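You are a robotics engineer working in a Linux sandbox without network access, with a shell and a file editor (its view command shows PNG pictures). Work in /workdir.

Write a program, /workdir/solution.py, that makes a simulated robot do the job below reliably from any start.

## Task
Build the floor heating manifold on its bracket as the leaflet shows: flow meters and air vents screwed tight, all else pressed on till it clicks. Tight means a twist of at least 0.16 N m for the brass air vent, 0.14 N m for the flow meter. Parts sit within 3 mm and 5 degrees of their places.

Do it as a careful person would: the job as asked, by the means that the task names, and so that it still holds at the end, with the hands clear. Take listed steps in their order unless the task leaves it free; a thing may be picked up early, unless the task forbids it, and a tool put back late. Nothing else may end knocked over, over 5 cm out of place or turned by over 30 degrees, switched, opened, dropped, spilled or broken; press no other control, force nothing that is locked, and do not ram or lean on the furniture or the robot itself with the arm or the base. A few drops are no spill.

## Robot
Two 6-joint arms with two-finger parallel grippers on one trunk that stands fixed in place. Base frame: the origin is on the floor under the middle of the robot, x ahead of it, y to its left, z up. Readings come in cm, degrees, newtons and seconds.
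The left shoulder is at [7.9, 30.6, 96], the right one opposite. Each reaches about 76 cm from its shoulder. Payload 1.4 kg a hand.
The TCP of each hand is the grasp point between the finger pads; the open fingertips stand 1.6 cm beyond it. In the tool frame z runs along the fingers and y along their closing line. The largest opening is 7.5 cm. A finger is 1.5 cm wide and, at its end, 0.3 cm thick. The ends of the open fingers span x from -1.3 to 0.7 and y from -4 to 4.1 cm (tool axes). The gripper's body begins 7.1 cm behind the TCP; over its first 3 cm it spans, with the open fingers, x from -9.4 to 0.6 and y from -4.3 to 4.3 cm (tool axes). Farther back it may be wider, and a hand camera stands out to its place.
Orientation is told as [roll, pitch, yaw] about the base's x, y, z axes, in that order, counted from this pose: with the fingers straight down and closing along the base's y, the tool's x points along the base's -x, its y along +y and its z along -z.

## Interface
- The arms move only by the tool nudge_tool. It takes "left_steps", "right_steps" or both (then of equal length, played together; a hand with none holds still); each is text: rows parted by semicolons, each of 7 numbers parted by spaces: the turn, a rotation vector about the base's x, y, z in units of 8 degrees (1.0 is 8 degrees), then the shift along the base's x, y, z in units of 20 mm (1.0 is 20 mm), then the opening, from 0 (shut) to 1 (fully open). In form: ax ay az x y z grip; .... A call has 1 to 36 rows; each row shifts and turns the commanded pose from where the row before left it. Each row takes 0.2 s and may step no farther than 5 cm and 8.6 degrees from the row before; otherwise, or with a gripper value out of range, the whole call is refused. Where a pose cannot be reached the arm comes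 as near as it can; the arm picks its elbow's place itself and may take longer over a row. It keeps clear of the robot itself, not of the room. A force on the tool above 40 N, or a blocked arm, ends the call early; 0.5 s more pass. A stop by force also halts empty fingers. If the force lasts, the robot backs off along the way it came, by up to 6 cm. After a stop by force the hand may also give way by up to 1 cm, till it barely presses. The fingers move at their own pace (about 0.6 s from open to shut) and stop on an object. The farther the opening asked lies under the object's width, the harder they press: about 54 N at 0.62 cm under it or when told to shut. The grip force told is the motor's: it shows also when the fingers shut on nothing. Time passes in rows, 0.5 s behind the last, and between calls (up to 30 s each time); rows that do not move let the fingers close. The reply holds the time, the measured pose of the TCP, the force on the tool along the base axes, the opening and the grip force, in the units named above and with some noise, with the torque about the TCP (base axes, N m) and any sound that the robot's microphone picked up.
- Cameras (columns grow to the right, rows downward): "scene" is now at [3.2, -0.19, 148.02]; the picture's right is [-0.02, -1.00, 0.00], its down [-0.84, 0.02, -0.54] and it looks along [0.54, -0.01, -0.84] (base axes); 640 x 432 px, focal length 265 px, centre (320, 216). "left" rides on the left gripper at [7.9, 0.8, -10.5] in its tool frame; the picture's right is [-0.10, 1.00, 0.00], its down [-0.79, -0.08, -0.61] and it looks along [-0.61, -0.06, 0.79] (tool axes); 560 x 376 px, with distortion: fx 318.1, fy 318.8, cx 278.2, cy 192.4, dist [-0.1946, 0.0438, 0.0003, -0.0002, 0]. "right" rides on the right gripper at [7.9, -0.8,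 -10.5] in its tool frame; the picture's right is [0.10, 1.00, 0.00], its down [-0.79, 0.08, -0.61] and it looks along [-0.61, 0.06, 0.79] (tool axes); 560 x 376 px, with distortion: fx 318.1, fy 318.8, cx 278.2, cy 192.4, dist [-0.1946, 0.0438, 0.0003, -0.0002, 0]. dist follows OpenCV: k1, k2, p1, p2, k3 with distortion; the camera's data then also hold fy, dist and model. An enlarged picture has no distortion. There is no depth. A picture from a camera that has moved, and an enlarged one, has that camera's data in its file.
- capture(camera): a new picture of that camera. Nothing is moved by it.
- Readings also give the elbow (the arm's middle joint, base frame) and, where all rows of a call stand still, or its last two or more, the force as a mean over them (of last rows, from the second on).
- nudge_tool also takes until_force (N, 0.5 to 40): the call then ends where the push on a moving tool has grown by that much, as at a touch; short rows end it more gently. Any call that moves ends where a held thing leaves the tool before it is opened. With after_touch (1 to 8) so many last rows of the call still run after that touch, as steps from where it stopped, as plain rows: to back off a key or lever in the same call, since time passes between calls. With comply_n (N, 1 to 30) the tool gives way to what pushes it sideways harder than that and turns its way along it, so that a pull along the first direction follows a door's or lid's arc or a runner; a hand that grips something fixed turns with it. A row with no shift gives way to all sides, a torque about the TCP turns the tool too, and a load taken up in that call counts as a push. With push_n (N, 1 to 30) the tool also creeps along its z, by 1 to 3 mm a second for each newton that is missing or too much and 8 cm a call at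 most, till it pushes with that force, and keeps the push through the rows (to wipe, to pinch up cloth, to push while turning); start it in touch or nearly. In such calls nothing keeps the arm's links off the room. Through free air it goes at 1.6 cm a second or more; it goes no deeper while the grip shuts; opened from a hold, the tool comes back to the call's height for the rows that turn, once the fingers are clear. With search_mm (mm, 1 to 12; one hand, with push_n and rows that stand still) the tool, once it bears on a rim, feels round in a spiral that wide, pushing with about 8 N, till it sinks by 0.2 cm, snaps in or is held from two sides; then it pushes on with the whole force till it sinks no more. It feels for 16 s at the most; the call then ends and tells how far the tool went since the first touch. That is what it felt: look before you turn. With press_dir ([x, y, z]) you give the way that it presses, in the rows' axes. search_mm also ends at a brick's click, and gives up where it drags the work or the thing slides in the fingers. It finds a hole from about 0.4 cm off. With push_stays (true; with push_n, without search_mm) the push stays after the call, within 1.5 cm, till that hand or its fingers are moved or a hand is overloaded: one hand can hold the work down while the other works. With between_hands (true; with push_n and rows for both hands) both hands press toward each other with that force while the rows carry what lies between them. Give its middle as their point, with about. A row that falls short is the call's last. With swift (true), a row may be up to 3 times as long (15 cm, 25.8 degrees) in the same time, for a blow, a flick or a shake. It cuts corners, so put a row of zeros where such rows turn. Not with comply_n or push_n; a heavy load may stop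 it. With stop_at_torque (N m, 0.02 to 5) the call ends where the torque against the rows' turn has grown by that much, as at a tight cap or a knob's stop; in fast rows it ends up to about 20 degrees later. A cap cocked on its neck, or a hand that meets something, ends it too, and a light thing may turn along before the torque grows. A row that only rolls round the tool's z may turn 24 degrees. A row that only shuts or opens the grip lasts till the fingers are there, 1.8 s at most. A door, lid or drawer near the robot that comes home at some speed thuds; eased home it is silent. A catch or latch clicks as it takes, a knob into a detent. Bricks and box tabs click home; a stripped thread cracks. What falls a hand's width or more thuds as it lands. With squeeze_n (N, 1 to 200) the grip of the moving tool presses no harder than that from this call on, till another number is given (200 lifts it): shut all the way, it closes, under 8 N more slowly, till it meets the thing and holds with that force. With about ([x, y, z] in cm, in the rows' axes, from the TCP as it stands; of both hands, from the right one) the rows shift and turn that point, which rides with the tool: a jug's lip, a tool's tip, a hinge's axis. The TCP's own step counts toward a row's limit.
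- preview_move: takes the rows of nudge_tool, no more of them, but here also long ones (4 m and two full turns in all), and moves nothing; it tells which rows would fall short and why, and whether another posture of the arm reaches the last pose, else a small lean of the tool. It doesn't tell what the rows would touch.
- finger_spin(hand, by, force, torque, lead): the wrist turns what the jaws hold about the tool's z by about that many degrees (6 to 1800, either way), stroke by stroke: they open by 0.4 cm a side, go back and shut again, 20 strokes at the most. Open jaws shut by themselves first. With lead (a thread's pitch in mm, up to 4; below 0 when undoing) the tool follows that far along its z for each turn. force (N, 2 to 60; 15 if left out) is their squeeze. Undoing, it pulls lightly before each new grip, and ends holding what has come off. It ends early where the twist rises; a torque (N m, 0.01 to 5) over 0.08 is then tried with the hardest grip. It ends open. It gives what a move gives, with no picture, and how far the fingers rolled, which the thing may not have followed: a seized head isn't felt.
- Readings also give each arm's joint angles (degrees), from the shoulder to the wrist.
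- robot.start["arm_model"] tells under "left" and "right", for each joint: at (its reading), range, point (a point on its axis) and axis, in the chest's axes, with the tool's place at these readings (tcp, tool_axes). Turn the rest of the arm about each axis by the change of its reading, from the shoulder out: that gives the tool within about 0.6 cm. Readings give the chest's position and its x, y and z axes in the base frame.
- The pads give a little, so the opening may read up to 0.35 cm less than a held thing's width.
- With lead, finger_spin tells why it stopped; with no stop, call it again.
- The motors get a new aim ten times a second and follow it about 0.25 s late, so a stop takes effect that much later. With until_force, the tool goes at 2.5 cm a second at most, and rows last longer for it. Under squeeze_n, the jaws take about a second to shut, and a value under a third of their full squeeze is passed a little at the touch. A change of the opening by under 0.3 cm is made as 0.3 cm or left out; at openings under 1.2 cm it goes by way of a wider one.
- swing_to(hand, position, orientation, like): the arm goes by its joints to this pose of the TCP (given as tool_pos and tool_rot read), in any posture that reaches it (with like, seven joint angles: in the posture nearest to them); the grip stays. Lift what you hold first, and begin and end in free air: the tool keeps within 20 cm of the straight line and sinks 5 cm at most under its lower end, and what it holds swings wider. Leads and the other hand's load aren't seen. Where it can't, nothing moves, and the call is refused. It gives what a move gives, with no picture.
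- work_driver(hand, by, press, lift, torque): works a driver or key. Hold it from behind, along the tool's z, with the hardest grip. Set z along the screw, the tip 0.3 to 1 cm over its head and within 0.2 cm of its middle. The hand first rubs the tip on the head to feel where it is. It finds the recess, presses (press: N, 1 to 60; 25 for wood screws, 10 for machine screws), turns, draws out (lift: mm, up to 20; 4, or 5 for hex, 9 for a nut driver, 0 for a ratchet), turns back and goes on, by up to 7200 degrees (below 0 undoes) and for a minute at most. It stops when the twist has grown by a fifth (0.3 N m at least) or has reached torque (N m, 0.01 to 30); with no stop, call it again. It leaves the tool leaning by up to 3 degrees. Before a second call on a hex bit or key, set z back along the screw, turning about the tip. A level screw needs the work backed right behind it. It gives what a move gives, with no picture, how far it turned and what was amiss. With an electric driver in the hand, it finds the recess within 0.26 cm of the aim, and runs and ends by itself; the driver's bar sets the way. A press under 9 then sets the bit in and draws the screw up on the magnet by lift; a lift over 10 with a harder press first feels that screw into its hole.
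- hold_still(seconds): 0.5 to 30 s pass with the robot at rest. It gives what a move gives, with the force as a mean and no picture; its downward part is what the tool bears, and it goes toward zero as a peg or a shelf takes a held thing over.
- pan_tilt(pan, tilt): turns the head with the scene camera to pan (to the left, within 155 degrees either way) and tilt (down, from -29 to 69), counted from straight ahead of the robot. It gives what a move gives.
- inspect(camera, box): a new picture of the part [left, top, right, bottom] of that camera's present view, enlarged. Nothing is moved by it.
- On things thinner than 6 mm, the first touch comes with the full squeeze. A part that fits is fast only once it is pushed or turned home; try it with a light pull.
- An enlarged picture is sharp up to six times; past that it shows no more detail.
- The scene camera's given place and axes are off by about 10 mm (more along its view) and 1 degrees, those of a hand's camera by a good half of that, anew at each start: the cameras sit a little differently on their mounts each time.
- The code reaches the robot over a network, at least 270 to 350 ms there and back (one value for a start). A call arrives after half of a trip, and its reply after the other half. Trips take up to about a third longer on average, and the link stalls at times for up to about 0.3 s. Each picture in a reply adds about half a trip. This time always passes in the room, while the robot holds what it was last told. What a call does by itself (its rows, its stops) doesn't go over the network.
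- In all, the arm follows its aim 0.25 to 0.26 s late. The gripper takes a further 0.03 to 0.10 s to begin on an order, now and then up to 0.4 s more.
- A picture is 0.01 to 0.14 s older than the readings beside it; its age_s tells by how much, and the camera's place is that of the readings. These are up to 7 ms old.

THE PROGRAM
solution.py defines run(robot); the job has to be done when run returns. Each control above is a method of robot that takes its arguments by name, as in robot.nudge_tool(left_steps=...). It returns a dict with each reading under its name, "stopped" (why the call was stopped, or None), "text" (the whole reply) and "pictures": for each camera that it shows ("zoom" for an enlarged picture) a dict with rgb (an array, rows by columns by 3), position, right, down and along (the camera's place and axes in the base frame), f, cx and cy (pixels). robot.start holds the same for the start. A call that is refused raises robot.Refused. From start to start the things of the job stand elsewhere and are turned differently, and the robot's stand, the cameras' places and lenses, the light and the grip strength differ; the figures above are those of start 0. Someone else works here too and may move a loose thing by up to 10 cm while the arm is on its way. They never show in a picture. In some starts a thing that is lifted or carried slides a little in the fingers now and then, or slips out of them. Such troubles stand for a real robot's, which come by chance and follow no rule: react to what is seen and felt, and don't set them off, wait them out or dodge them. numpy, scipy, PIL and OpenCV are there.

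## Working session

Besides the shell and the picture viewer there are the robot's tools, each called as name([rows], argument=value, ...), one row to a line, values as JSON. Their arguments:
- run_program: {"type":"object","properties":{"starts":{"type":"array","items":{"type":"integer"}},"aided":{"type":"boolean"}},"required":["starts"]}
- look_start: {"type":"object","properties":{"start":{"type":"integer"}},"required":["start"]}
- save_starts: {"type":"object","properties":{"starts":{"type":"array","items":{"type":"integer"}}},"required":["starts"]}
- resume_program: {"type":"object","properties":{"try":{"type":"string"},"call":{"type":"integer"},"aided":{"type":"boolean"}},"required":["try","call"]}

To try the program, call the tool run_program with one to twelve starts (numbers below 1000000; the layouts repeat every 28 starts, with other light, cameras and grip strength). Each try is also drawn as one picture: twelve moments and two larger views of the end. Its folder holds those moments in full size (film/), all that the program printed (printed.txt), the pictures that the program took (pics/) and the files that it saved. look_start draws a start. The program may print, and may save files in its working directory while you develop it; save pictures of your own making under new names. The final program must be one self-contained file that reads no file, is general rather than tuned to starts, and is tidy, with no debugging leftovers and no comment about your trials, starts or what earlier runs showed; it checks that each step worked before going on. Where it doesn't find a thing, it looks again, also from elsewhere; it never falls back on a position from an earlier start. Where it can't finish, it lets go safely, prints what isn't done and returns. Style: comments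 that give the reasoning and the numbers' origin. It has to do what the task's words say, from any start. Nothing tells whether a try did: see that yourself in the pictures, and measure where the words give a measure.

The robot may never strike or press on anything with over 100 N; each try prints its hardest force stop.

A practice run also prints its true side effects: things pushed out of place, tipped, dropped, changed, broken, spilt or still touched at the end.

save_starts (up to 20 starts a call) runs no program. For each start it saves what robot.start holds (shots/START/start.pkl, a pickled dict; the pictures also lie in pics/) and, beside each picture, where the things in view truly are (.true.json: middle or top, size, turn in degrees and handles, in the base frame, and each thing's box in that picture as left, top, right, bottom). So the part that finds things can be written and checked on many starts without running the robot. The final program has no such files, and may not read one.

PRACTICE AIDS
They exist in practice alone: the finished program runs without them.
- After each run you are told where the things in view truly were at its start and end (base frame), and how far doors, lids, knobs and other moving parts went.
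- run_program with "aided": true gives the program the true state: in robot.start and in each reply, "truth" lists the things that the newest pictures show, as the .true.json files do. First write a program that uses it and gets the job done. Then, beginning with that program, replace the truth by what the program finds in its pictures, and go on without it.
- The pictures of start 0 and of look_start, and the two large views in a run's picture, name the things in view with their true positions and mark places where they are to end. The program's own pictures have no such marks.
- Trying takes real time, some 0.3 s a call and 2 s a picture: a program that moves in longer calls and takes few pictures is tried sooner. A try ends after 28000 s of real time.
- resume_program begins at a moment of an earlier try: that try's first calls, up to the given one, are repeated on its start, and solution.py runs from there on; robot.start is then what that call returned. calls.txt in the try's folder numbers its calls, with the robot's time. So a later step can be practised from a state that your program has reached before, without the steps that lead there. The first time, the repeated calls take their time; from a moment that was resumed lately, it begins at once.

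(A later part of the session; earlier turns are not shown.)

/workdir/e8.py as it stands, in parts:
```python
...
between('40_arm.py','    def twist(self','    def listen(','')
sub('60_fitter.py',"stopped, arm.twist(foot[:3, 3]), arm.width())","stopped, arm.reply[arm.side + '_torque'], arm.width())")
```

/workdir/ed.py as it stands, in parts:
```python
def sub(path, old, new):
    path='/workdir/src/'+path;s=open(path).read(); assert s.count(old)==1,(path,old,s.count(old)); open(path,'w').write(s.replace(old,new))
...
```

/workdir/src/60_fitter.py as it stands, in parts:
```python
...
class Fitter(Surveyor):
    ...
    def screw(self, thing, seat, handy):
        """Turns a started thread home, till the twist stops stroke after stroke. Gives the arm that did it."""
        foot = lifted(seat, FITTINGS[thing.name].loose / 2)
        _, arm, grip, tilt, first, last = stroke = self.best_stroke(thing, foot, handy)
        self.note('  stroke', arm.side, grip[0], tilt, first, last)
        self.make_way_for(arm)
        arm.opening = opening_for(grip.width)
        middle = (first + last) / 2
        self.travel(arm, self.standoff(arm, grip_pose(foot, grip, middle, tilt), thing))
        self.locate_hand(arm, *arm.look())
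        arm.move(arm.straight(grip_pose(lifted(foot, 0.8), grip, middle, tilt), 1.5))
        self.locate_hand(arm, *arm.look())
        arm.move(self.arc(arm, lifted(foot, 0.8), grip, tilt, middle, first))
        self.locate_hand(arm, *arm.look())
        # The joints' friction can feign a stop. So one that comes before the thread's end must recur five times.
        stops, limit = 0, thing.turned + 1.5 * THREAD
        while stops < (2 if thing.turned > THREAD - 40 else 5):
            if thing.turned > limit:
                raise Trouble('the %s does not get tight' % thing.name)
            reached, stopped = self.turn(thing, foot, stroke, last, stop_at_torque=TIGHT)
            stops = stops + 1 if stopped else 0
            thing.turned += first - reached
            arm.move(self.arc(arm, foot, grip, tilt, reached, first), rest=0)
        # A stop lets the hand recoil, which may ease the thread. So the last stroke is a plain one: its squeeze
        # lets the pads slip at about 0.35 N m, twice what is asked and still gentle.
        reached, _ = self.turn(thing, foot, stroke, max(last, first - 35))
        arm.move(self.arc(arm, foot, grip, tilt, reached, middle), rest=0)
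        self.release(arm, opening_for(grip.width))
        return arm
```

```bash
cd /workdir; cp -r src tmp/src_058; cat > e9.py <<'E'
from ed import *
sub('60_fitter.py','''        # The joints' friction can feign a stop. So one that comes before the thread's end must recur five times.
''','''        # The joints' friction can feign a stop. A true one recurs within the pads' give of 12 degrees: it must do so
        # once near the thread's end, and four times before that.
''')
sub('60_fitter.py','''            stops = stops + 1 if stopped else 0
''','''            stops = (stops + 1 if first - reached < 12 else 1) if stopped else 0
''')
E
python e9.py; cat src/10_shape.py src/20_view.py
```

```text
# ---------------------------------------------------------------- shapes: visible edges and solid bodies

class Shape:
    """Edges and coloured spots to look for in pictures, and convex solids that hide them and block the hand."""

    def __init__(self):
        self.lines, self.rings, self.cones, self.rods = [], [], [], []
        self.solids, self.corners, self.spots = [], [], {}
        self.slab = 0                           # so many of its first solids are slabs on which other things may lie

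    def solid(self, corners):
        corners = np.asarray(corners, float)
        self.corners.append(corners)
        self.solids.append(np.unique(ConvexHull(corners).equations.round(7), axis=0))

    def outline(self, corners, closed=True):
        corners = np.asarray(corners, float)
        ends = np.roll(corners, -1, axis=0)
        self.lines += list(zip(corners, ends))[:len(corners) - (not closed)]

    def box(self, xs, ys, zs, edges='top sides bottom'):
        level = [[(xs[i], ys[j], z) for i, j in ((0, 0), (0, 1), (1, 1), (1, 0))] for z in zs]
        self.solid(level[0] + level[1])
        if 'bottom' in edges:
            self.outline(level[0])
        if 'top' in edges:
            self.outline(level[1])
        if 'sides' in edges:
            self.lines += [(np.array(a, float), np.array(b, float)) for a, b in zip(*level)]

    def beam(self, size, radius, ys):
        """A square beam along y that stands on z = 0, with its long edges rounded."""
        inner, section = size / 2 - radius, []
        for quarter, (x, z) in enumerate(((1, 1), (-1, 1), (-1, -1), (1, -1))):
            self.rods.append((x * inner, size / 2 + z * inner, radius, ys))
            section += [(x * inner + radius * np.cos(a), size / 2 + z * inner + radius * np.sin(a))
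                        for a in (quarter + np.arange(4) / 3) * np.pi / 2]
        self.solid([(x, y, z) for x, z in section for y in ys])

    def ring(self, radius, z, at=(0, 0), faces=None):
        """A circular edge. If it is rounded, give the (outward, upward) normals of its two faces: it then shows
        only where one of them is turned away."""
        self.rings.append((at[0], at[1], z, radius, faces))

    def paint(self, colour, point, normal=UP):
        self.spots.setdefault(colour, []).append(np.r_[point, normal])

    def paint_round(self, colour, radius, z, normal, at=(0, 0)):
        """Spots all round; normal is given as (outward, upward)."""
        for a in np.arange(12) * np.pi / 6:
            out = np.array([np.cos(a), np.sin(a), 0])
            self.paint(colour, np.r_[at, z] + radius * out, normal[0] * out + normal[1] * UP)

    def lathe(self, profile, at=(0, 0), rings=None, rounded=()):
        """A turned body from (radius, z) pairs; rings names the pairs that show as edges (all if None)."""
        turn = np.arange(20) * np.pi / 10
        out = np.c_[np.cos(turn), np.sin(turn)]
        normals = unit(np.diff([(0, profile[0][1]), *profile, (0, profile[-1][1])], axis=0)[:, ::-1] * [1, -1])
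        for i, (r, z) in enumerate(profile):
            if rings is None or i in rings or i in rounded:
                self.ring(r, z, at, normals[i:i + 2] if i in rounded else None)
        for (r0, z0), (r1, z1) in zip(profile, profile[1:]):
            if z1 > z0:
                self.cones.append((at[0], at[1], z0, r0, z1, r1))
                self.solid([(*(at + r * way), z) for r, z in ((r0, z0), (r1, z1)) for way in out])
                if r0 != r1:                    # upright planes round a chamfer keep distance() true beside it
                    self.solids[-1] = np.vstack([self.solids[-1], np.c_[out, 0 * turn, -out @ at - max(r0, r1)]])

    def edges(self, eye, step):
        """Points along all edges as seen from eye, with their tangents and the number of their curve."""
        lines, curves = list(self.lines), []
        for x, y, z0, r0, z1, r1 in self.cones:
            slope = (r1 - r0) / (z1 - z0)
            cosine = (r0 + slope * (eye[2] - z0)) / max(np.hypot(eye[0] - x, eye[1] - y), 1e-6)
            if abs(cosine) < 1 and z1 - z0 > 0.25:
                for side in (-1, 1):
                    a = np.arctan2(eye[1] - y, eye[0] - x) + side * np.arccos(cosine)
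                    lines.append([np.array([x + r * np.cos(a), y + r * np.sin(a), z])
                                  for r, z in ((r0, z0), (r1, z1))])
        for (x, z, r, ys), side in product(self.rods, (-1, 1)):
            a = np.arctan2(eye[2] - z, eye[0] - x) + side * np.arccos(r / max(np.hypot(eye[0] - x, eye[2] - z), r))
            lines.append([np.array([x + r * np.cos(a), y, z + r * np.sin(a)]) for y in ys])
        for a, b in lines:
            n = max(2, int(norm(b - a) / step))
            share = (np.arange(n)[:, None] + 0.5) / n
            curves.append((a + share * (b - a), np.tile(unit(b - a), (n, 1))))
        for x, y, z, r, faces in self.rings:
            n = max(10, int(2 * np.pi * r / step))
            a = np.arctan2(y - eye[1], x - eye[0]) + (np.arange(n) + 0.5) * 2 * np.pi / n
            if faces is not None:
                outward = (eye[0] - x) * np.cos(a) + (eye[1] - y) * np.sin(a) - r
                a = a[np.prod([out * outward + up * (eye[2] - z) for out, up in faces], axis=0) < 0]
            curves.append((np.c_[x + r * np.cos(a), y + r * np.sin(a), 0 * a + z], np.c_[-np.sin(a), np.cos(a), 0 * a]))
        return (np.vstack([c[0] for c in curves]), np.vstack([c[1] for c in curves]),
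                np.concatenate([np.full(len(c[0]), i) for i, c in enumerate(curves)]))

    def hides(self, points, eye, grow=-0.02):
        """Which points lie behind a solid, seen from eye (all in this shape's frame)."""
        hidden = np.zeros(len(points), bool)
        rays = eye - points
        lengths = np.einsum('ij,ij->i', rays, rays)
        for planes, corners in zip(self.solids, self.corners):
            middle = corners.mean(0)
            share = np.clip(np.einsum('ij,ij->i', middle - points, rays) / lengths, 0, 1)
            reach = np.linalg.norm(corners - middle, axis=1).max() + 2 * abs(grow)
            near = ~hidden & (np.linalg.norm(points + share[:, None] * rays - middle, axis=1) < reach)
            if near.any():
                outside = points[near] @ planes[:, :3].T + planes[:, 3] - grow
                rate = rays[near] @ planes[:, :3].T
                cut = -outside / np.where(np.abs(rate) < 1e-9, 1e-9, rate)
                enter = np.where(rate <= -1e-9, cut, 0).max(1)
                leave = np.where(rate > -1e-9, cut, 1).min(1)
                hidden[near] = leave > enter
        return hidden

    @cache
    def bounds(self):
        points = np.vstack(self.corners)
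        return points.min(0), points.max(0)

    def middle(self, T=np.eye(4)):
        return carry(T, np.mean(self.bounds(), axis=0))

    def size(self):
        return np.ptp(self.bounds(), axis=0).max()

    def large(self):
        return self.size() > 10

    def colour(self):
        return next(iter(self.spots))

    def heart(self):
        """The middle of its main colour."""
        return np.mean(self.spots[self.colour()], axis=0)[:3]

    @cache
    def hull(self):
        """Points on the solids, a centimetre or less apart along their outer edges."""
        points = np.vstack(self.corners)
        outer = points[ConvexHull(points).vertices]
        if not self.large():
            return outer
        return np.vstack([np.linspace(p, p * [1, 0, 1], 16) for p in outer] + [points[::3]])

    def distance(self, points):
        """About how far each point lies outside the solids (negative within)."""
        return np.min([(points @ planes[:, :3].T + planes[:, 3]).max(1) for planes in self.solids], axis=0)


# ---------------------------------------------------------------- pictures, and fitting shapes to them

class View:
    """One picture with its lens; read is the camera's pose as the robot tells it."""

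    def __init__(self, picture):
        self.rgb = np.asarray(picture['rgb'])
        self.height, self.width = self.rgb.shape[:2]
        axes = np.array([picture['right'], picture['down'], picture['along']], float).T
        self.read = pose(picture['position'], Rotation.from_matrix(axes).as_matrix())
        self.focal = np.array([picture['f'], picture.get('fy', picture['f'])], float)
        # The told centre counts from the picture's corner, pixel indices from the first pixel's middle.
        self.centre = np.array([picture['cx'], picture['cy']], float) - 0.5
        self.dist = np.array(picture['dist'], float) if 'dist' in picture else None
        self.smooth = cv2.GaussianBlur(self.rgb.astype(np.float32), (0, 0), 0.8)

    def project(self, points):
        """Pixels of points given in the camera's frame."""
        xy = points[..., :2] / np.maximum(points[..., 2:], 0.1)
        if self.dist is not None:
            k1, k2, p1, p2, k3 = self.dist
            x, y = xy[..., 0], xy[..., 1]
            r2 = x * x + y * y
            k = 1 + r2 * (k1 + r2 * (k2 + r2 * k3))
            xy = np.stack([x * k + 2 * p1 * x * y + p2 * (r2 + 2 * x * x),
                           y * k + p1 * (r2 + 2 * y * y) + 2 * p2 * x * y], -1)
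        return xy * self.focal + self.centre

    def rays(self, pixels):
        """Directions in the camera's frame through these pixels."""
        xy = (np.asarray(pixels, float).reshape(-1, 2) - self.centre) / self.focal
        if self.dist is not None:
            xy = cv2.undistortPoints(xy[:, None], np.eye(3), self.dist)[:, 0]
        return np.c_[xy, np.ones(len(xy))]

    def box_round(self, point, width):
        """The part of the picture that is about so many cm wide round a point in the camera's frame."""
        whole = np.array([self.width, self.height])
        size = whole * min(width * self.focal[0] / point[2] / self.width, 1)
        corner = np.clip(self.project(point) - size / 2, 0, whole - size)
        return [int(v) for v in (*corner, *(corner + size))]

    def grain(self, blur):
        """At each pixel the direction of the edge there (cosine and sine of twice its angle), faded where weak."""
        image = cv2.GaussianBlur(self.smooth, (0, 0), blur)
        level = image.mean(2, keepdims=True) + 25
        gx, gy = (cv2.Sobel(image, cv2.CV_32F, *d, scale=0.125) / level for d in ((1, 0), (0, 1)))
        power = (gx * gx + gy * gy).sum(2) + (0.06 / blur) ** 2
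        return np.dstack([(gx * gx - gy * gy).sum(2) / power, 2 * (gx * gy).sum(2) / power]).astype(np.float32)

    def inside(self, pixels, margin=2):
        return np.all((pixels > margin) & (pixels < np.array([self.width, self.height]) - 1 - margin), axis=-1)

    def sample(self, image, pixels):
        pixels = np.asarray(pixels, np.float32)
        return cv2.remap(image, pixels[..., 0], pixels[..., 1], cv2.INTER_LINEAR,
                         borderMode=cv2.BORDER_REPLICATE)


class Trace:
    """The edge points of one shape that a view can see."""

    def __init__(self, view, shape, in_camera, covers=(), spacing=4.0):
        """in_camera is the shape's pose in the camera's frame; covers holds (shape, such a pose, margin)."""
        self.view = view
        eye = inv(in_camera)[:3, 3]
        middle = np.vstack(shape.corners).mean(0)
        points, tangents, curve = shape.edges(eye, spacing * norm(eye - middle) / view.focal[0])
        seen = carry(in_camera, points)
        keep = (seen[:, 2] > 2) & view.inside(view.project(seen), 3)
        keep[keep] = ~shape.hides(points[keep], eye)
        for cover, cover_pose, margin in covers:
            back = inv(cover_pose)
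            keep[keep] = ~cover.hides(carry(back, seen[keep]), back[:3, 3], margin)
        self.points, self.tangents, self.curve = points[keep], tangents[keep], curve[keep]
        # Where edges crowd together, as on circles seen from the side, they share one vote.
        pixels = self.pixels(in_camera)
        self.votes = 1 / cKDTree(pixels).query_ball_point(pixels, 0.7 * spacing, return_length=True)
        if len(self) and not shape.large():
            # So do those of one direction: else long rims would outvote the short flanks that tell a part's distance.
            normals = self.normals(in_camera)
            votes = self.votes / ((normals @ normals.T) ** 4 @ self.votes)
            self.votes = votes * self.votes.sum() / votes.sum()

    def __len__(self):
        return len(self.points)

    def pixels(self, in_camera):
        return self.view.project(carry(in_camera, self.points))

    def normals(self, in_camera):
        along = self.view.project(carry(in_camera, self.points + 0.01 * self.tangents)) - self.pixels(in_camera)
        return unit(along[:, ::-1] * [1, -1] + 1e-12)

    def snap(self, in_camera, reach):
        """For each point the nearest clear edge across its curve: pixel, normal and a weight from 0 to 1."""
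        pixels, normals = self.pixels(in_camera), self.normals(in_camera)
        offsets = np.arange(-reach - 1.5, reach + 1.6, 0.5)
        across = pixels[:, None] + offsets[None, :, None] * normals[:, None]
        along = normals[:, None, ::-1] * [1, -1]
        colour = sum(self.view.sample(self.view.smooth, across + s * along) for s in (-1.3, 0, 1.3)) / 3
        # Neighbours on one curve share their evidence, which lifts faint edges out of the grain.
        shared = colour.copy()
        close = (np.diff(self.curve) == 0) & (np.linalg.norm(np.diff(pixels, axis=0), axis=1) < 8)
        both = np.r_[False, close] & np.r_[close, False]
        shared[both] = (np.roll(colour, 1, 0)[both] + 2 * colour[both] + np.roll(colour, -1, 0)[both]) / 4
        # Contrast relative to brightness, so that dark and bright edges count alike.
        slope = (shared[:, 2:] - shared[:, :-2]) / (shared[:, 1:-1].mean(2, keepdims=True) + 25)
        strength = np.linalg.norm(slope, axis=2)
        offsets = offsets[2:-2]
        left, middle, right = strength[:, :-2], strength[:, 1:-1], strength[:, 2:]
        merit = np.where((middle >= left) & (middle > right), middle / (middle + 0.08), 0)
        best = np.argmax(merit * np.exp(-0.7 * (offsets / reach) ** 2), axis=1)
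        rows = np.arange(len(best))
        a, b, c = left[rows, best], middle[rows, best], right[rows, best]
        shift = offsets[best] + 0.5 * np.clip(0.5 * (a - c) / np.minimum(a - 2 * b + c, -1e-9), -0.5, 0.5)
        weight = np.where(merit[rows, best] > 0, b * b / (b * b + 0.035 ** 2), 0)
        return pixels + shift[:, None] * normals, normals, weight


class Sight:
    """A shape expected in a view; place(x) gives its pose in the camera's frame for the unknowns x."""

    def __init__(self, view, shape, place, covers=()):
        self.view, self.shape, self.place, self.covers = view, shape, place, covers

    def trace(self, x, spacing=4.0):
        covers = self.covers(x) if callable(self.covers) else self.covers
        return Trace(self.view, self.shape, self.place(x), covers, spacing)

    def slopes(self, trace, x, sigma):
        """The trace's pixels, and how they move for one sigma of each unknown."""
        pixels = trace.pixels(self.place(x))
        moved = [trace.pixels(self.place(x + 1e-3 * step)) for step in np.diag(sigma)]
        return pixels, (np.stack(moved, -1) - pixels[..., None]) / 1e-3


class Fit:
    """The unknowns x (zero give or take sigma) that lay the sights' edges on those of the pictures."""

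    def __init__(self, sights, sigma, search=True):
        self.sights, self.sigma = sights, np.asarray(sigma, float)
        starts, reach = self.search() if search else ([np.zeros(len(sigma))], 5.0)
        tried = [self.refine(x, [reach, 0.7 * reach, 0.5 * reach]) for x in starts] if len(starts) > 1 else []
        x = max(tried, key=lambda t: t[1] - 0.004 * norm(t[0] / self.sigma) ** 2)[0] if tried else starts[0]
        reaches = [r for r in (reach, 0.7 * reach) if r > 4 and not tried] + [4, 3, 2.5, 2, 2]
        self.x, self.support, self.count, self.cov = self.refine(x, reaches)

    def search(self, span=2.6, budget=40000):
        """Scores a grid over the prior, finest where the edges move most; gives its best distinct peaks."""
        zero = np.zeros(len(self.sigma))
        traces = [(sight, sight.trace(zero)) for sight in self.sights]
        thin = max(1, sum(trace.votes.sum() for _, trace in traces) / 160)
        terms = []
        for sight, trace in traces:
            if len(trace):
                pixels, slopes = sight.slopes(trace, zero, self.sigma)
                some = np.unique(np.cumsum(trace.votes) // thin, return_index=True)[1]
                terms.append((sight.view, pixels[some], slopes[some], trace.normals(sight.place(zero))[some]))
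        if not terms:
            return [zero], 5.0
        across = np.vstack([np.einsum('ni,nik->nk', normals, slopes) for _, _, slopes, normals in terms])
        power, axes = np.linalg.eigh(across.T @ across / len(across))
        swing, pitch = np.sqrt(np.maximum(power, 1e-9)), 1.5
        while np.prod(2 * np.floor(span * swing / pitch + 0.5) + 1) > budget:
            pitch *= 1.1
        ticks = [np.arange(-n, n + 1) * pitch / s for s, n in zip(swing, np.floor(span * swing / pitch + 0.5))]
        grid = np.stack(np.meshgrid(*ticks, indexing='ij'), -1).reshape(-1, len(swing))
        grid = grid[np.linalg.norm(grid, axis=1) < span + 1.0]
        units = (grid @ axes.T).astype(np.float32)
        score = np.zeros(len(grid))
        for view, pixels, slopes, normals in terms:
            field = view.grain(max(1.0, 0.8 * pitch))
            nx, ny = normals.T
            along = np.c_[nx * nx - ny * ny, 2 * nx * ny].astype(np.float32).ravel()
            for i in range(0, len(grid), 8000):
                at = (units[i:i + 8000] @ slopes.reshape(-1, len(swing)).T.astype(np.float32)
                      + pixels.ravel().astype(np.float32)).reshape(-1, len(pixels), 2)
                score[i:i + 8000] += cv2.remap(field, at, None, cv2.INTER_NEAREST).reshape(len(at), -1) @ along
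        score = score / len(across) - 0.003 * (grid ** 2).sum(1)
        starts, best = [], score.max()
        while len(starts) < 4 and score.max() >= best - 0.3 * abs(best):
            k = np.argmax(score)
            starts.append(units[k] * self.sigma)
            score[np.linalg.norm((grid - grid[k]) * swing, axis=1) < 2.2 * pitch] = -np.inf
        return starts, max(5.0, 2.2 * pitch)

    def refine(self, x, reaches):
        """Gauss-Newton on snapped edges; also gives the share of the edges found, their number and x's covariance."""
        x = np.array(x, float)
        for turn, reach in enumerate(reaches):
            if turn % 3 == 0:
                traces = [(sight, sight.trace(x)) for sight in self.sights]
            rows, misses, weights, votes, noise = [np.zeros((0, len(x)))], [[]], [[]], [[]], [[]]
            for sight, trace in traces:
                if len(trace):
                    in_camera = sight.place(x)
                    found, normals, weight = trace.snap(in_camera, reach)
                    pixels, slopes = sight.slopes(trace, x, self.sigma)
                    rows.append(np.einsum('ni,nik->nk', normals, slopes))
                    misses.append(np.einsum('ni,ni->n', normals, found - pixels))
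                    weights.append(weight * trace.votes)
                    votes.append(trace.votes)
                    # The models are good to about 0.3 mm, which is more pixels the closer the view.
                    noise.append(np.hypot(0.8, 0.03 * sight.view.focal[0] / carry(in_camera, trace.points)[:, 2]))
            rows, misses, weights, votes, noise = np.vstack(rows), *map(np.concatenate, (misses, weights, votes, noise))
            step = np.zeros(len(x))
            for _ in range(3):
                trust = weights / (1 + ((misses - rows @ step) / (0.5 * reach)) ** 2) ** 2 / noise ** 2
                information = rows.T @ (rows * trust[:, None]) + np.eye(len(x))
                step = np.linalg.solve(information, rows.T @ (trust * misses) - x / self.sigma)
            x = x + step * self.sigma
        hits = weights * np.exp(-0.5 * ((misses - rows @ step) / np.maximum(1.0, 0.4 * noise)) ** 2)
        return x, hits.sum() / max(votes.sum(), 1), len(hits), np.linalg.inv(information) * np.outer(self.sigma, self.sigma)
```

```bash
cd /workdir; cat src/25_models.py src/28_find.py
```

```text
# ---------------------------------------------------------------- the kit and the hands, measured from enlarged pictures

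TABLE = 74.0                                    # the table's top
REACH = (25.0, -75.0), (77.0, 75.0)             # the corners of the area on it that the arms can work in
BOARD = 1.2                                     # the thickness of the bracket's board
BLOCK = 2.2                                     # the height of the drilled block with the small parts
RIBS = 2.6                                      # the height of the rest on which the bars are delivered
RAILS = {'blue': (0.0, 0.0, 4.5), 'red': (10.0, 0.0, 8.5)}      # each rail's middle, on the bracket
PORTS = (5.5, 0.0, -5.5)                        # the three circuits along a bar, from the left
POCKET, VENT_PORT = 11.8, -11.8                 # the thermometer's and the vent's places along a bar
BODY = 3.2                                      # a bar's body is this square


def bracket_shape():
    """Origin on the table under the blue rail's middle, x toward the red rail."""
    shape = Shape()
    shape.box((-4.5, 14.5), (-16, 16), (0, BOARD), 'top')
    shape.slab = 1
    for x in (-3, 13):
        for y in (-14.5, 14.5):
            shape.ring(0.38, BOARD, (x, y))
    for colour, (x, _, z) in RAILS.items():
        shape.box((x - 2, x + 2), (-9.4, 9.4), (z - 0.36, z), 'top bottom')
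        for y in PORTS:
            shape.ring(1.04, z, (x, y))
        for ys in ((7.8, 9.4), (-7.8, -9.4)):
            shape.box((x - 1.96, x + 1.96), ys, (BOARD, z - 0.36), 'sides bottom')
            for side in (-1, 1):
                clip = [[(x + side * a, y, z + b) for a, b in ((1.67, 0), (1.67, 1.7), (1.93, 2.2), (2.05, 2.2), (2.05, 0))]
                        for y in ys]
                shape.solid(clip[0] + clip[1])
                shape.paint(colour, (x + side * 1.86 - 0.2, np.mean(ys), z + 1.2), (-1, 0, 0))
                for face in clip:
                    shape.outline(face, closed=False)
                for i in (0, 3, 4):
                    shape.outline([clip[0][i], clip[1][i]], closed=False)
    return shape


def bar_shape(colour):
    """Origin under the body's middle, y toward the big nut."""
    shape, half = Shape(), BODY / 2
    shape.beam(BODY, 0.5, (-13.5, 13.5))
    for y in (-9.0, -8.2, 8.2, 9.0):
        shape.outline([(-half + 0.5, y, BODY), (half - 0.5, y, BODY)], closed=False)
        for x in (-half, half):
            shape.outline([(x, y, 0.5), (x, y, BODY - 0.5)], closed=False)
    for y, across, roll in product((-8.6, 8.6), (-0.8, 0.8), range(0, 360, 90)):
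        shape.paint(colour, rot([0, roll, 0]) @ [across, y, half] + half * UP, rot([0, roll, 0]) @ UP)
    for y in PORTS + (VENT_PORT,):
        shape.paint_round('brass', 1.0, BODY + (1.6 if colour == 'blue' and y in PORTS else 0.9), (0, 1), (0, y))
    shape.paint_round('brass', 0.82, BODY + 1.3, (1, 0), (0, POCKET))
    for y in PORTS:
        shape.paint_round('brass', 0.92, -0.9, (1, 0), (0, y))
    for y, across, roll in product((14.5, 15.0, 15.5), (-0.4, 0.4), range(30, 360, 60)):
        shape.paint('brass', rot([0, roll, 0]) @ [across, y, 1.52] + half * UP, rot([0, roll, 0]) @ UP)
    for y in (VENT_PORT,) + (PORTS if colour == 'red' else ()):
        shape.lathe([(1.28, BODY), (1.28, BODY + 0.82), (1.2, BODY + 0.9)], (0, y))
        shape.ring(0.9, BODY + 0.9, (0, y))
    for y in PORTS if colour == 'blue' else ():
        shape.lathe([(1.65, BODY + 0.25), (1.65, BODY + 0.45), (1.33, BODY + 0.45), (1.33, BODY + 1.45), (1.21, BODY + 1.6)],
                    (0, y), rings=(3, 4))
    for y in PORTS:
        shape.lathe([(0.75, -1.8), (0.91, -1.63), (0.91, 0)], (0, y), rings=(1,))
    shape.lathe([(0.81, BODY), (0.81, BODY + 2.1)], (0, POCKET))
    shape.ring(0.5, BODY + 2.1, (0, POCKET))
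    nut, plug = ([[(r * np.sin(a), y, half + r * np.cos(a)) for a in np.arange(6) * np.pi / 3] for y in ys]
                 for r, ys in ((1.75, (13.9, 16.15)), (1.25, (-13.5, -14.75))))
    shape.solid(nut[0] + nut[1])
    shape.solid(plug[0] + plug[1])
    for face in nut:
        shape.outline(face)
    for edge in zip(*nut):
        shape.outline(edge, closed=False)
    return shape


def turned_shape(profile, rings, colours, marks=(), rounded=()):
    """A small part from (radius, height above its foot) pairs. Of these, rings show as edges; marks are further
    circles on it. colours holds (colour, radius, height, normal) of bands of spots, its main colour first."""
    shape = Shape()
    shape.lathe(profile, rings=rings, rounded=rounded)
    for radius, z in marks:
        shape.ring(radius, z)
    for band in colours:
        shape.paint_round(*band)
    return shape


def dial_shape(colour):
    return turned_shape([(0.3, 0), (0.3, 2.0), (1.85, 2.0), (2.0, 2.17), (2.0, 3.12), (1.85, 3.3)], (0,),
                        [(colour, 2.0, 2.6, SIDE), (colour, 1.2, 2.0, UNDER), ('white', 1.3, 3.3, TOP)],
                        [(1.68, 3.3)], rounded=(2, 3, 4, 5))


def slab_shape(length, width, bottom, top):
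    shape = Shape()
    shape.box((-length / 2, length / 2), (-width / 2, width / 2), (bottom, top))
    shape.slab = 1
    return shape


def block_shape():
    shape = slab_shape(17.5, 18, 0, BLOCK)
    for x, y in product((-3, 3), (-7.5, -3, 0, 3, 7.5)):
        shape.paint('wood', (x, y, BLOCK))
    return shape


def rest_shape():
    """A board with two ribs, across which the bars lie."""
    shape = slab_shape(15, 22, 0, 0.8)
    for ys in ((8.0, 9.6), (-8.0, -9.6)):
        shape.box((-7.5, 7.5), ys, (0.8, RIBS))
    shape.slab = 3
    return shape


def trunk_shape():
    """The robot's own body below its shoulders, as preview_move tells it."""
    shape = Shape()
    shape.box((-20, 17.5), (-46, 46), (0, 85))
    return shape


SIDE, TOP, UNDER = (1, 0), (0, 1), (0, -1)
SHAPES = {
    'bracket': bracket_shape(),
    'table': slab_shape(200, 200, -50, 0),
    'trunk': trunk_shape(),
    'block': block_shape(),
    'rest': rest_shape(),
    'blue bar': bar_shape('blue'),
    'red bar': bar_shape('red'),
    'flow meter': turned_shape(
        [(0.78, 0), (0.78, 0.8), (1.27, 0.8), (1.27, 2.48), (1.18, 2.58), (0.8, 2.58), (0.8, 6.22), (0.58, 6.42)], (0, 2, 5),
        [('black', 1.27, 1.3, SIDE), ('black', 1.27, 2.1, SIDE), ('black', 1.05, 2.6, TOP),
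         ('grey', 0.8, 4.5, SIDE), ('grey', 0.8, 5.7, SIDE), ('brass', 0.35, 0, UNDER)], rounded=(3, 4, 6, 7)),
    'air vent': turned_shape(
        [(0.78, 0), (0.78, 0.8), (1.21, 0.8), (1.21, 1.8), (1.6, 1.8), (1.65, 1.94), (1.65, 4.8), (1.44, 5.0),
         (0.4, 5.0), (0.4, 5.77)], (0, 8, 9),
        [('brass', 1.65, 2.3, SIDE), ('brass', 1.65, 3.3, SIDE), ('brass', 1.65, 4.3, SIDE),
         ('brass', 1.4, 1.8, UNDER), ('brass', 1.1, 5.0, TOP)], rounded=(4, 5, 6, 7)),
    'collar': turned_shape(
        [(1.68, 0.02), (1.68, 1.45), (1.65, 1.45), (1.65, 1.79)], (0, 1, 3),
        [('red', 1.68, 0.5, SIDE), ('red', 1.22, 1.8, TOP), ('red', 1.45, 0, UNDER)], [(0.78, 1.8), (1.33, 0)]),
    'valve head': turned_shape(
        [(1.95, 0.03), (1.95, 1.29), (2.02, 1.29), (2.02, 4.78), (1.78, 5.02), (1.04, 5.02), (1.04, 5.37)], (0, 2, 5, 6),
        [('white', 2.02, 2.0, SIDE), ('white', 2.02, 3.2, SIDE), ('white', 2.02, 4.4, SIDE), ('white', 1.5, 5.02, TOP),
         ('blue', 0.6, 5.4, TOP)], [(1.42, 0)], rounded=(3, 4)),
    'blue thermometer': dial_shape('blue'),
    'red thermometer': dial_shape('red'),
}


@cache
def finger_shape(width):
    """Both fingers in the tool's frame at this opening, with the edges that the hand's camera sees."""
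    shape = Shape()
    for side in (-1, 1):
        def at(points):
            return [(x, side * (width / 2 + y), z) for x, y, z in points]
        shape.outline(at([(0.58, 0.223, 1.45), (0.58, 0.7, -1.19), (0.607, 2.24, -4.95)]), closed=False)
        shape.outline(at([(0.607, 2.26, -5.25), (0.607, 2.26, -6.2)]), closed=False)
        shape.outline(at([(-0.69, 0, 1.45), (-2.05, 0.03, 0), (-4.11, 0.17, -2.3)]), closed=False)
        shape.outline(at([(0.48, 0.02, 1.6), (0.48, 0.18, 1.6)]), closed=False)
        tip = [(0.5, 0, 1.6), (0.5, 0.2, 1.6), (-0.55, 0, 1.6), (-0.55, 0.2, 1.6)]
        middle = [(0.55, 0, -1.19), (0.55, 0.66, -1.19), (-3.1, 0.1, -1.19), (-3.1, 0.3, -1.19)]
        root = [(0.55, 0, -4.95), (0.55, 2.2, -4.95), (-8.0, 0.3, -4.6), (-8.0, 1.0, -4.6)]
        end = [(x, y, -7.1) for x in (0.55, -9.4) for y in (0, 2.2)]
        for a, b in ((tip, middle), (middle, root), (root, end)):
            shape.solid(at(a + b))
    return shape


def camera_mount(side):
    """The hand camera's pose in the tool's frame, as the robot's description gives it."""
    s = 1 if side == 'left' else -1
    axes = np.array([[-0.10 * s, 0.995, 0], [-0.787, -0.079 * s, -0.612], [-0.609, -0.061 * s, 0.791]]).T
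    return pose([7.93, 0.8 * s, -10.5], Rotation.from_matrix(axes).as_matrix())


# ---------------------------------------------------------------- finding things by their colours and edges

def colour_maps(view, cast):
    """How much each pixel looks like each colour, from 0 to 1. cast is what neutral grey looks like to the camera."""
    def above(value, softness):
        return 1 / (1 + np.exp(np.clip(-value / softness, -30, 30)))

    logs = np.log((view.smooth + 4) / (cast / cast.mean()).astype(np.float32))
    red, green, blue = logs.transpose(2, 0, 1)
    chroma, light = logs.max(2) - logs.min(2), logs.max(2)
    around = cv2.medianBlur(np.clip(40 * light, 0, 255).astype(np.uint8), 91) / np.float32(40)
    bright = light - np.median(light)
    # In these logarithms the table is greener, and wood yellower, than white or grey parts by about 0.1.
    neutral = above(0.3 - chroma, 0.05) * above(blue - green + 0.04, 0.025)
    yellow = above(green - blue - 0.5, 0.08) + above(green - blue - 0.15, 0.04) * above(bright - 0.55, 0.06)    # or glare
    return {'red': above(red - np.maximum(green, blue) - 0.5, 0.08),
            'blue': above(blue - red - 0.6, 0.07) * above(blue - green - 0.25, 0.05),
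            'brass': np.minimum(yellow, 1) * above(red - green + 0.08, 0.04) * above(0.5 - red + green, 0.06),
            'green': above(green - red - 0.04, 0.02) * above(green - blue - 0.02, 0.02),
            'wood': above(red - blue - 0.1, 0.05) * above(0.6 - chroma, 0.08),
            'white': np.maximum(neutral * above(bright + 0.35, 0.1), above(0.3 - chroma, 0.05) * above(bright - 0.5, 0.1)),
            'grey': neutral * above(bright + 0.8, 0.1),
            'black': above(around - light - 0.4, 0.15) * above(0.55 - chroma, 0.08) * above(red - green + 0.1, 0.04)}


def refit(view, camera, shape, T, sigma, covers=()):
    """Fits the shape's edges to the picture from pose T on; gives the new pose and the fit."""
    middle = shape.middle(T)
    fit = Fit([Sight(view, shape, lambda x: inv(camera) @ nudged(T, x, middle), covers)], np.maximum(sigma, 1e-3))
    return nudged(T, fit.x, middle), fit


def attitudes(shape):
    """Rotations for all the ways in which a bar or a turned part may lie, close enough for a fit to start from."""
    if shape.large():
        return [rot([0, 0, yaw]) @ rot([0, roll, 0]) for yaw in range(-30, 151, 4) for roll in range(-135, 136, 45)]
    return [rot([0, 0, yaw]) @ rot([0, lean, 0]) for lean in range(0, 181, 18)
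            for yaw in np.linspace(0, 360, max(1, round(20 * np.sin(np.radians(lean)))), endpoint=False)]


def spun(T):
    """A turned part's pose, spun about its axis: x points ahead if it stands upright, and else as far down as can be."""
    yaw, lean = np.degrees(np.arctan2(T[1, 2], T[0, 2])), lean_of(T)
    return pose(T[:3, 3], rot([0, 0, yaw]) @ rot([0, lean, 0]) @ rot([0, 0, -yaw if lean < 20 else 0]))


def centred(shape, R, point):
    """The pose of a shape turned by R, with its heart at this point."""
    return pose(point, R) @ pose(-shape.heart())


def lattice(xs, ys):
    return np.array([(x, y, 0.0) for x, y in product(xs, ys)])


class Shot:
    """A view with its camera's true pose, and what it shows apart from the things that are known."""

    def __init__(self, view, camera, cast, fingers=()):
        self.view, self.camera, self.to_camera, self.fingers = view, camera, inv(camera), list(fingers)
        self.colours, self.grain = colour_maps(view, cast), view.grain(2.0)
        self.fresh = np.ones((view.height, view.width), np.float32)
        self.explain([])

    def explain(self, things, masked=True):
        """Takes these things as known: they hide what is behind them. If masked, nothing is sought in front of them
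        either, but on the slabs."""
        self.covers = [(thing.shape, self.to_camera @ thing.pose, -0.05) for thing in self.fingers + things]
        free = np.ones((self.view.height, self.view.width), np.float32)
        for shape, in_camera, _ in self.covers if masked else ():
            for corners in (carry(in_camera, corners) for corners in shape.corners[shape.slab:]):
                if corners[:, 2].min() > 2:
                    cv2.fillConvexPoly(free, cv2.convexHull(self.view.project(corners).round().astype(np.int32)), 0)
        self.free = cv2.erode(free, np.ones((5, 5)), borderValue=0)
        return self

    def discount(self, earlier):
        """Nothing new lies where an earlier shot of the same view showed the same, with no thing known there."""
        change = np.abs(np.log((self.view.smooth + 10) / (earlier.view.smooth + 10))).max(2)
        self.fresh = np.maximum(cv2.dilate(np.clip(change / 0.15 - 1, 0, 1), np.ones((5, 5))), 1 - earlier.free)

    def margin(self, point):
        """How many pixels within the picture a point is."""
        pixel = self.view.project(carry(self.to_camera, point))
        return min(*pixel, *([self.view.width, self.view.height] - pixel))

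    def bare(self, points):
        """For each point on the table, how much the picture shows the table's own green there."""
        pixels = self.pixels(np.eye(4), points, np.zeros((1, 3)))
        return (self.view.sample(self.colours['green'], pixels) * self.view.sample(self.free, pixels))[0]

    def colour_at(self, points):
        """The middling colour at those of these points that are in sight, if they are enough."""
        seen = carry(self.to_camera, points)
        pixels = self.view.project(seen)[None]
        keep = (self.view.sample(self.free, pixels)[0] > 0.5) & (seen[:, 2] > 2)
        return np.median(self.view.sample(self.view.smooth, pixels)[0][keep], axis=0) if keep.sum() > 20 else None

    def pixels(self, T, points, shifts):
        seen = carry(self.to_camera @ T, points).astype(np.float32)
        return self.view.project(seen + (shifts @ self.camera[:3, :3]).astype(np.float32)[:, None])

    def mean(self, values, pixels):
        """The mean over those pixels that count; it falls off where these are under half of all."""
        free = self.view.sample(self.free, pixels)
        return (values * free).sum(1) / np.maximum(free.sum(1), 0.5 * free.shape[1])

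    def tint(self, shape, T, shifts=np.zeros((1, 3))):
        """How well the picture's colours fit the shape at pose T, for each of these shifts of it."""
        def share(colour, points):
            pixels = self.pixels(T, points, shifts)
            return self.mean(self.view.sample(self.colours[colour], pixels) * self.view.sample(self.fresh, pixels), pixels)

        eye, score = carry(inv(T), self.camera[:3, 3] - shifts.mean(0)), np.ones(len(shifts))
        for colour, spots in shape.spots.items():
            points, normals = np.array(spots)[:, :3], np.array(spots)[:, 3:]
            facing = np.einsum('ij,ij->i', normals, unit(eye - points)) > 0.3
            facing[facing] = ~shape.hides((points + 0.05 * normals)[facing], eye)
            least = 0.0 if colour == shape.colour() else 0.25       # only the main colour is a must
            score *= least + (1 - least) * share(colour, points[facing]) if facing.any() else 3 * least
        # A small part's main colour must end at its outline, which tells it from larger patches of that colour.
        if not shape.large():
            axes = np.linalg.svd((eye - shape.middle())[None])[2][1:]
            ways = np.array([[np.cos(a), np.sin(a)] for a in np.arange(12) * np.pi / 6]) @ axes
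            score *= 1 - share(shape.colour(), shape.hull()[np.argmax(ways @ shape.hull().T, 1)] + 0.6 * ways)
        return np.sqrt(score)

    def outline(self, shape, T, shifts):
        """The same for the picture's edges."""
        amid = self.to_camera @ pose(shifts.mean(0)) @ T
        trace = Trace(self.view, shape, amid, spacing=15 if shape.large() else 7)
        if not len(trace):
            return np.zeros(len(shifts))
        pixels, (nx, ny) = self.pixels(T, trace.points, shifts), trace.normals(amid).T
        along = np.c_[nx * nx - ny * ny, 2 * nx * ny] * (trace.votes / trace.votes.mean())[:, None]
        return np.maximum(self.mean(np.einsum('ijk,jk->ij', self.view.sample(self.grain, pixels), along), pixels), 0)

    def guesses(self, shape, rests, shifts):
        """The peaks, as (score, pose), of colours and edges over these poses of a shape and these shifts of them."""
        for rest in rests if len(shifts) else ():
            tints = self.tint(shape, rest, shifts)
            some = shifts[tints > 0.3]
            scores = tints[tints > 0.3] * self.outline(shape, rest, some) if len(some) else []
            while max(scores, default=0) > 0.05:
                best = some[np.argmax(scores)]
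                yield scores.max(), pose(best) @ rest
                scores[np.linalg.norm(some - best, axis=1) < 2.5] = 0

    def sweep(self, shape, rests):
        """Guesses all over the table, tile by tile, wherever the shape's main colour is near."""
        pitch, tile = (0.5, 40) if shape.large() else (0.3, 15)
        patches = cv2.blur(self.colours[shape.colour()] * self.free * self.fresh, (7, 7)) > 0.5
        far = cv2.distanceTransform((~patches).astype(np.uint8), cv2.DIST_L2, 3)
        reach = np.linalg.norm(np.array(shape.spots[shape.colour()])[:, :3] - shape.heart(), axis=1).mean() + 0.3
        for x, y in product(*(np.arange(low, high, tile) for low, high in zip(*REACH))):
            shifts = lattice(np.arange(x, x + tile, pitch), np.arange(y, y + tile, pitch))
            hearts = carry(self.to_camera, carry(rests[0], shape.heart()) + shifts)
            pixels = self.view.project(hearts)
            near = self.view.sample(far, pixels[None])[0] * hearts[:, 2] / self.view.focal[0] < reach
            yield from self.guesses(shape, rests, shifts[near & self.view.inside(pixels)])

    def judge(self, shape, T, sigma):
        """Fits a shape from pose T on. Gives how well edges and colours then agree, from 0 to 1, and the pose."""
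        T, fit = refit(self.view, self.camera, shape, T, sigma, self.covers)
        return fit.support * self.tint(shape, T)[0], T

    def best(self, shape, guesses, count, sigma, alike=2):
        """Judges so many of the best guesses, with so many directions alike in place; gives (merit, pose), best first."""
        chosen = []
        for _, T in sorted(guesses, key=lambda guess: -guess[0]):
            close = [P for P in chosen if norm(shape.middle(P) - shape.middle(T)) < 2]
            if len(chosen) < count and len(close) < alike and all(P[:3, 2] @ T[:3, 2] < 0.85 for P in close):
                chosen.append(T)
        return sorted((self.judge(shape, T, sigma) for T in chosen), key=lambda found: -found[0])
```

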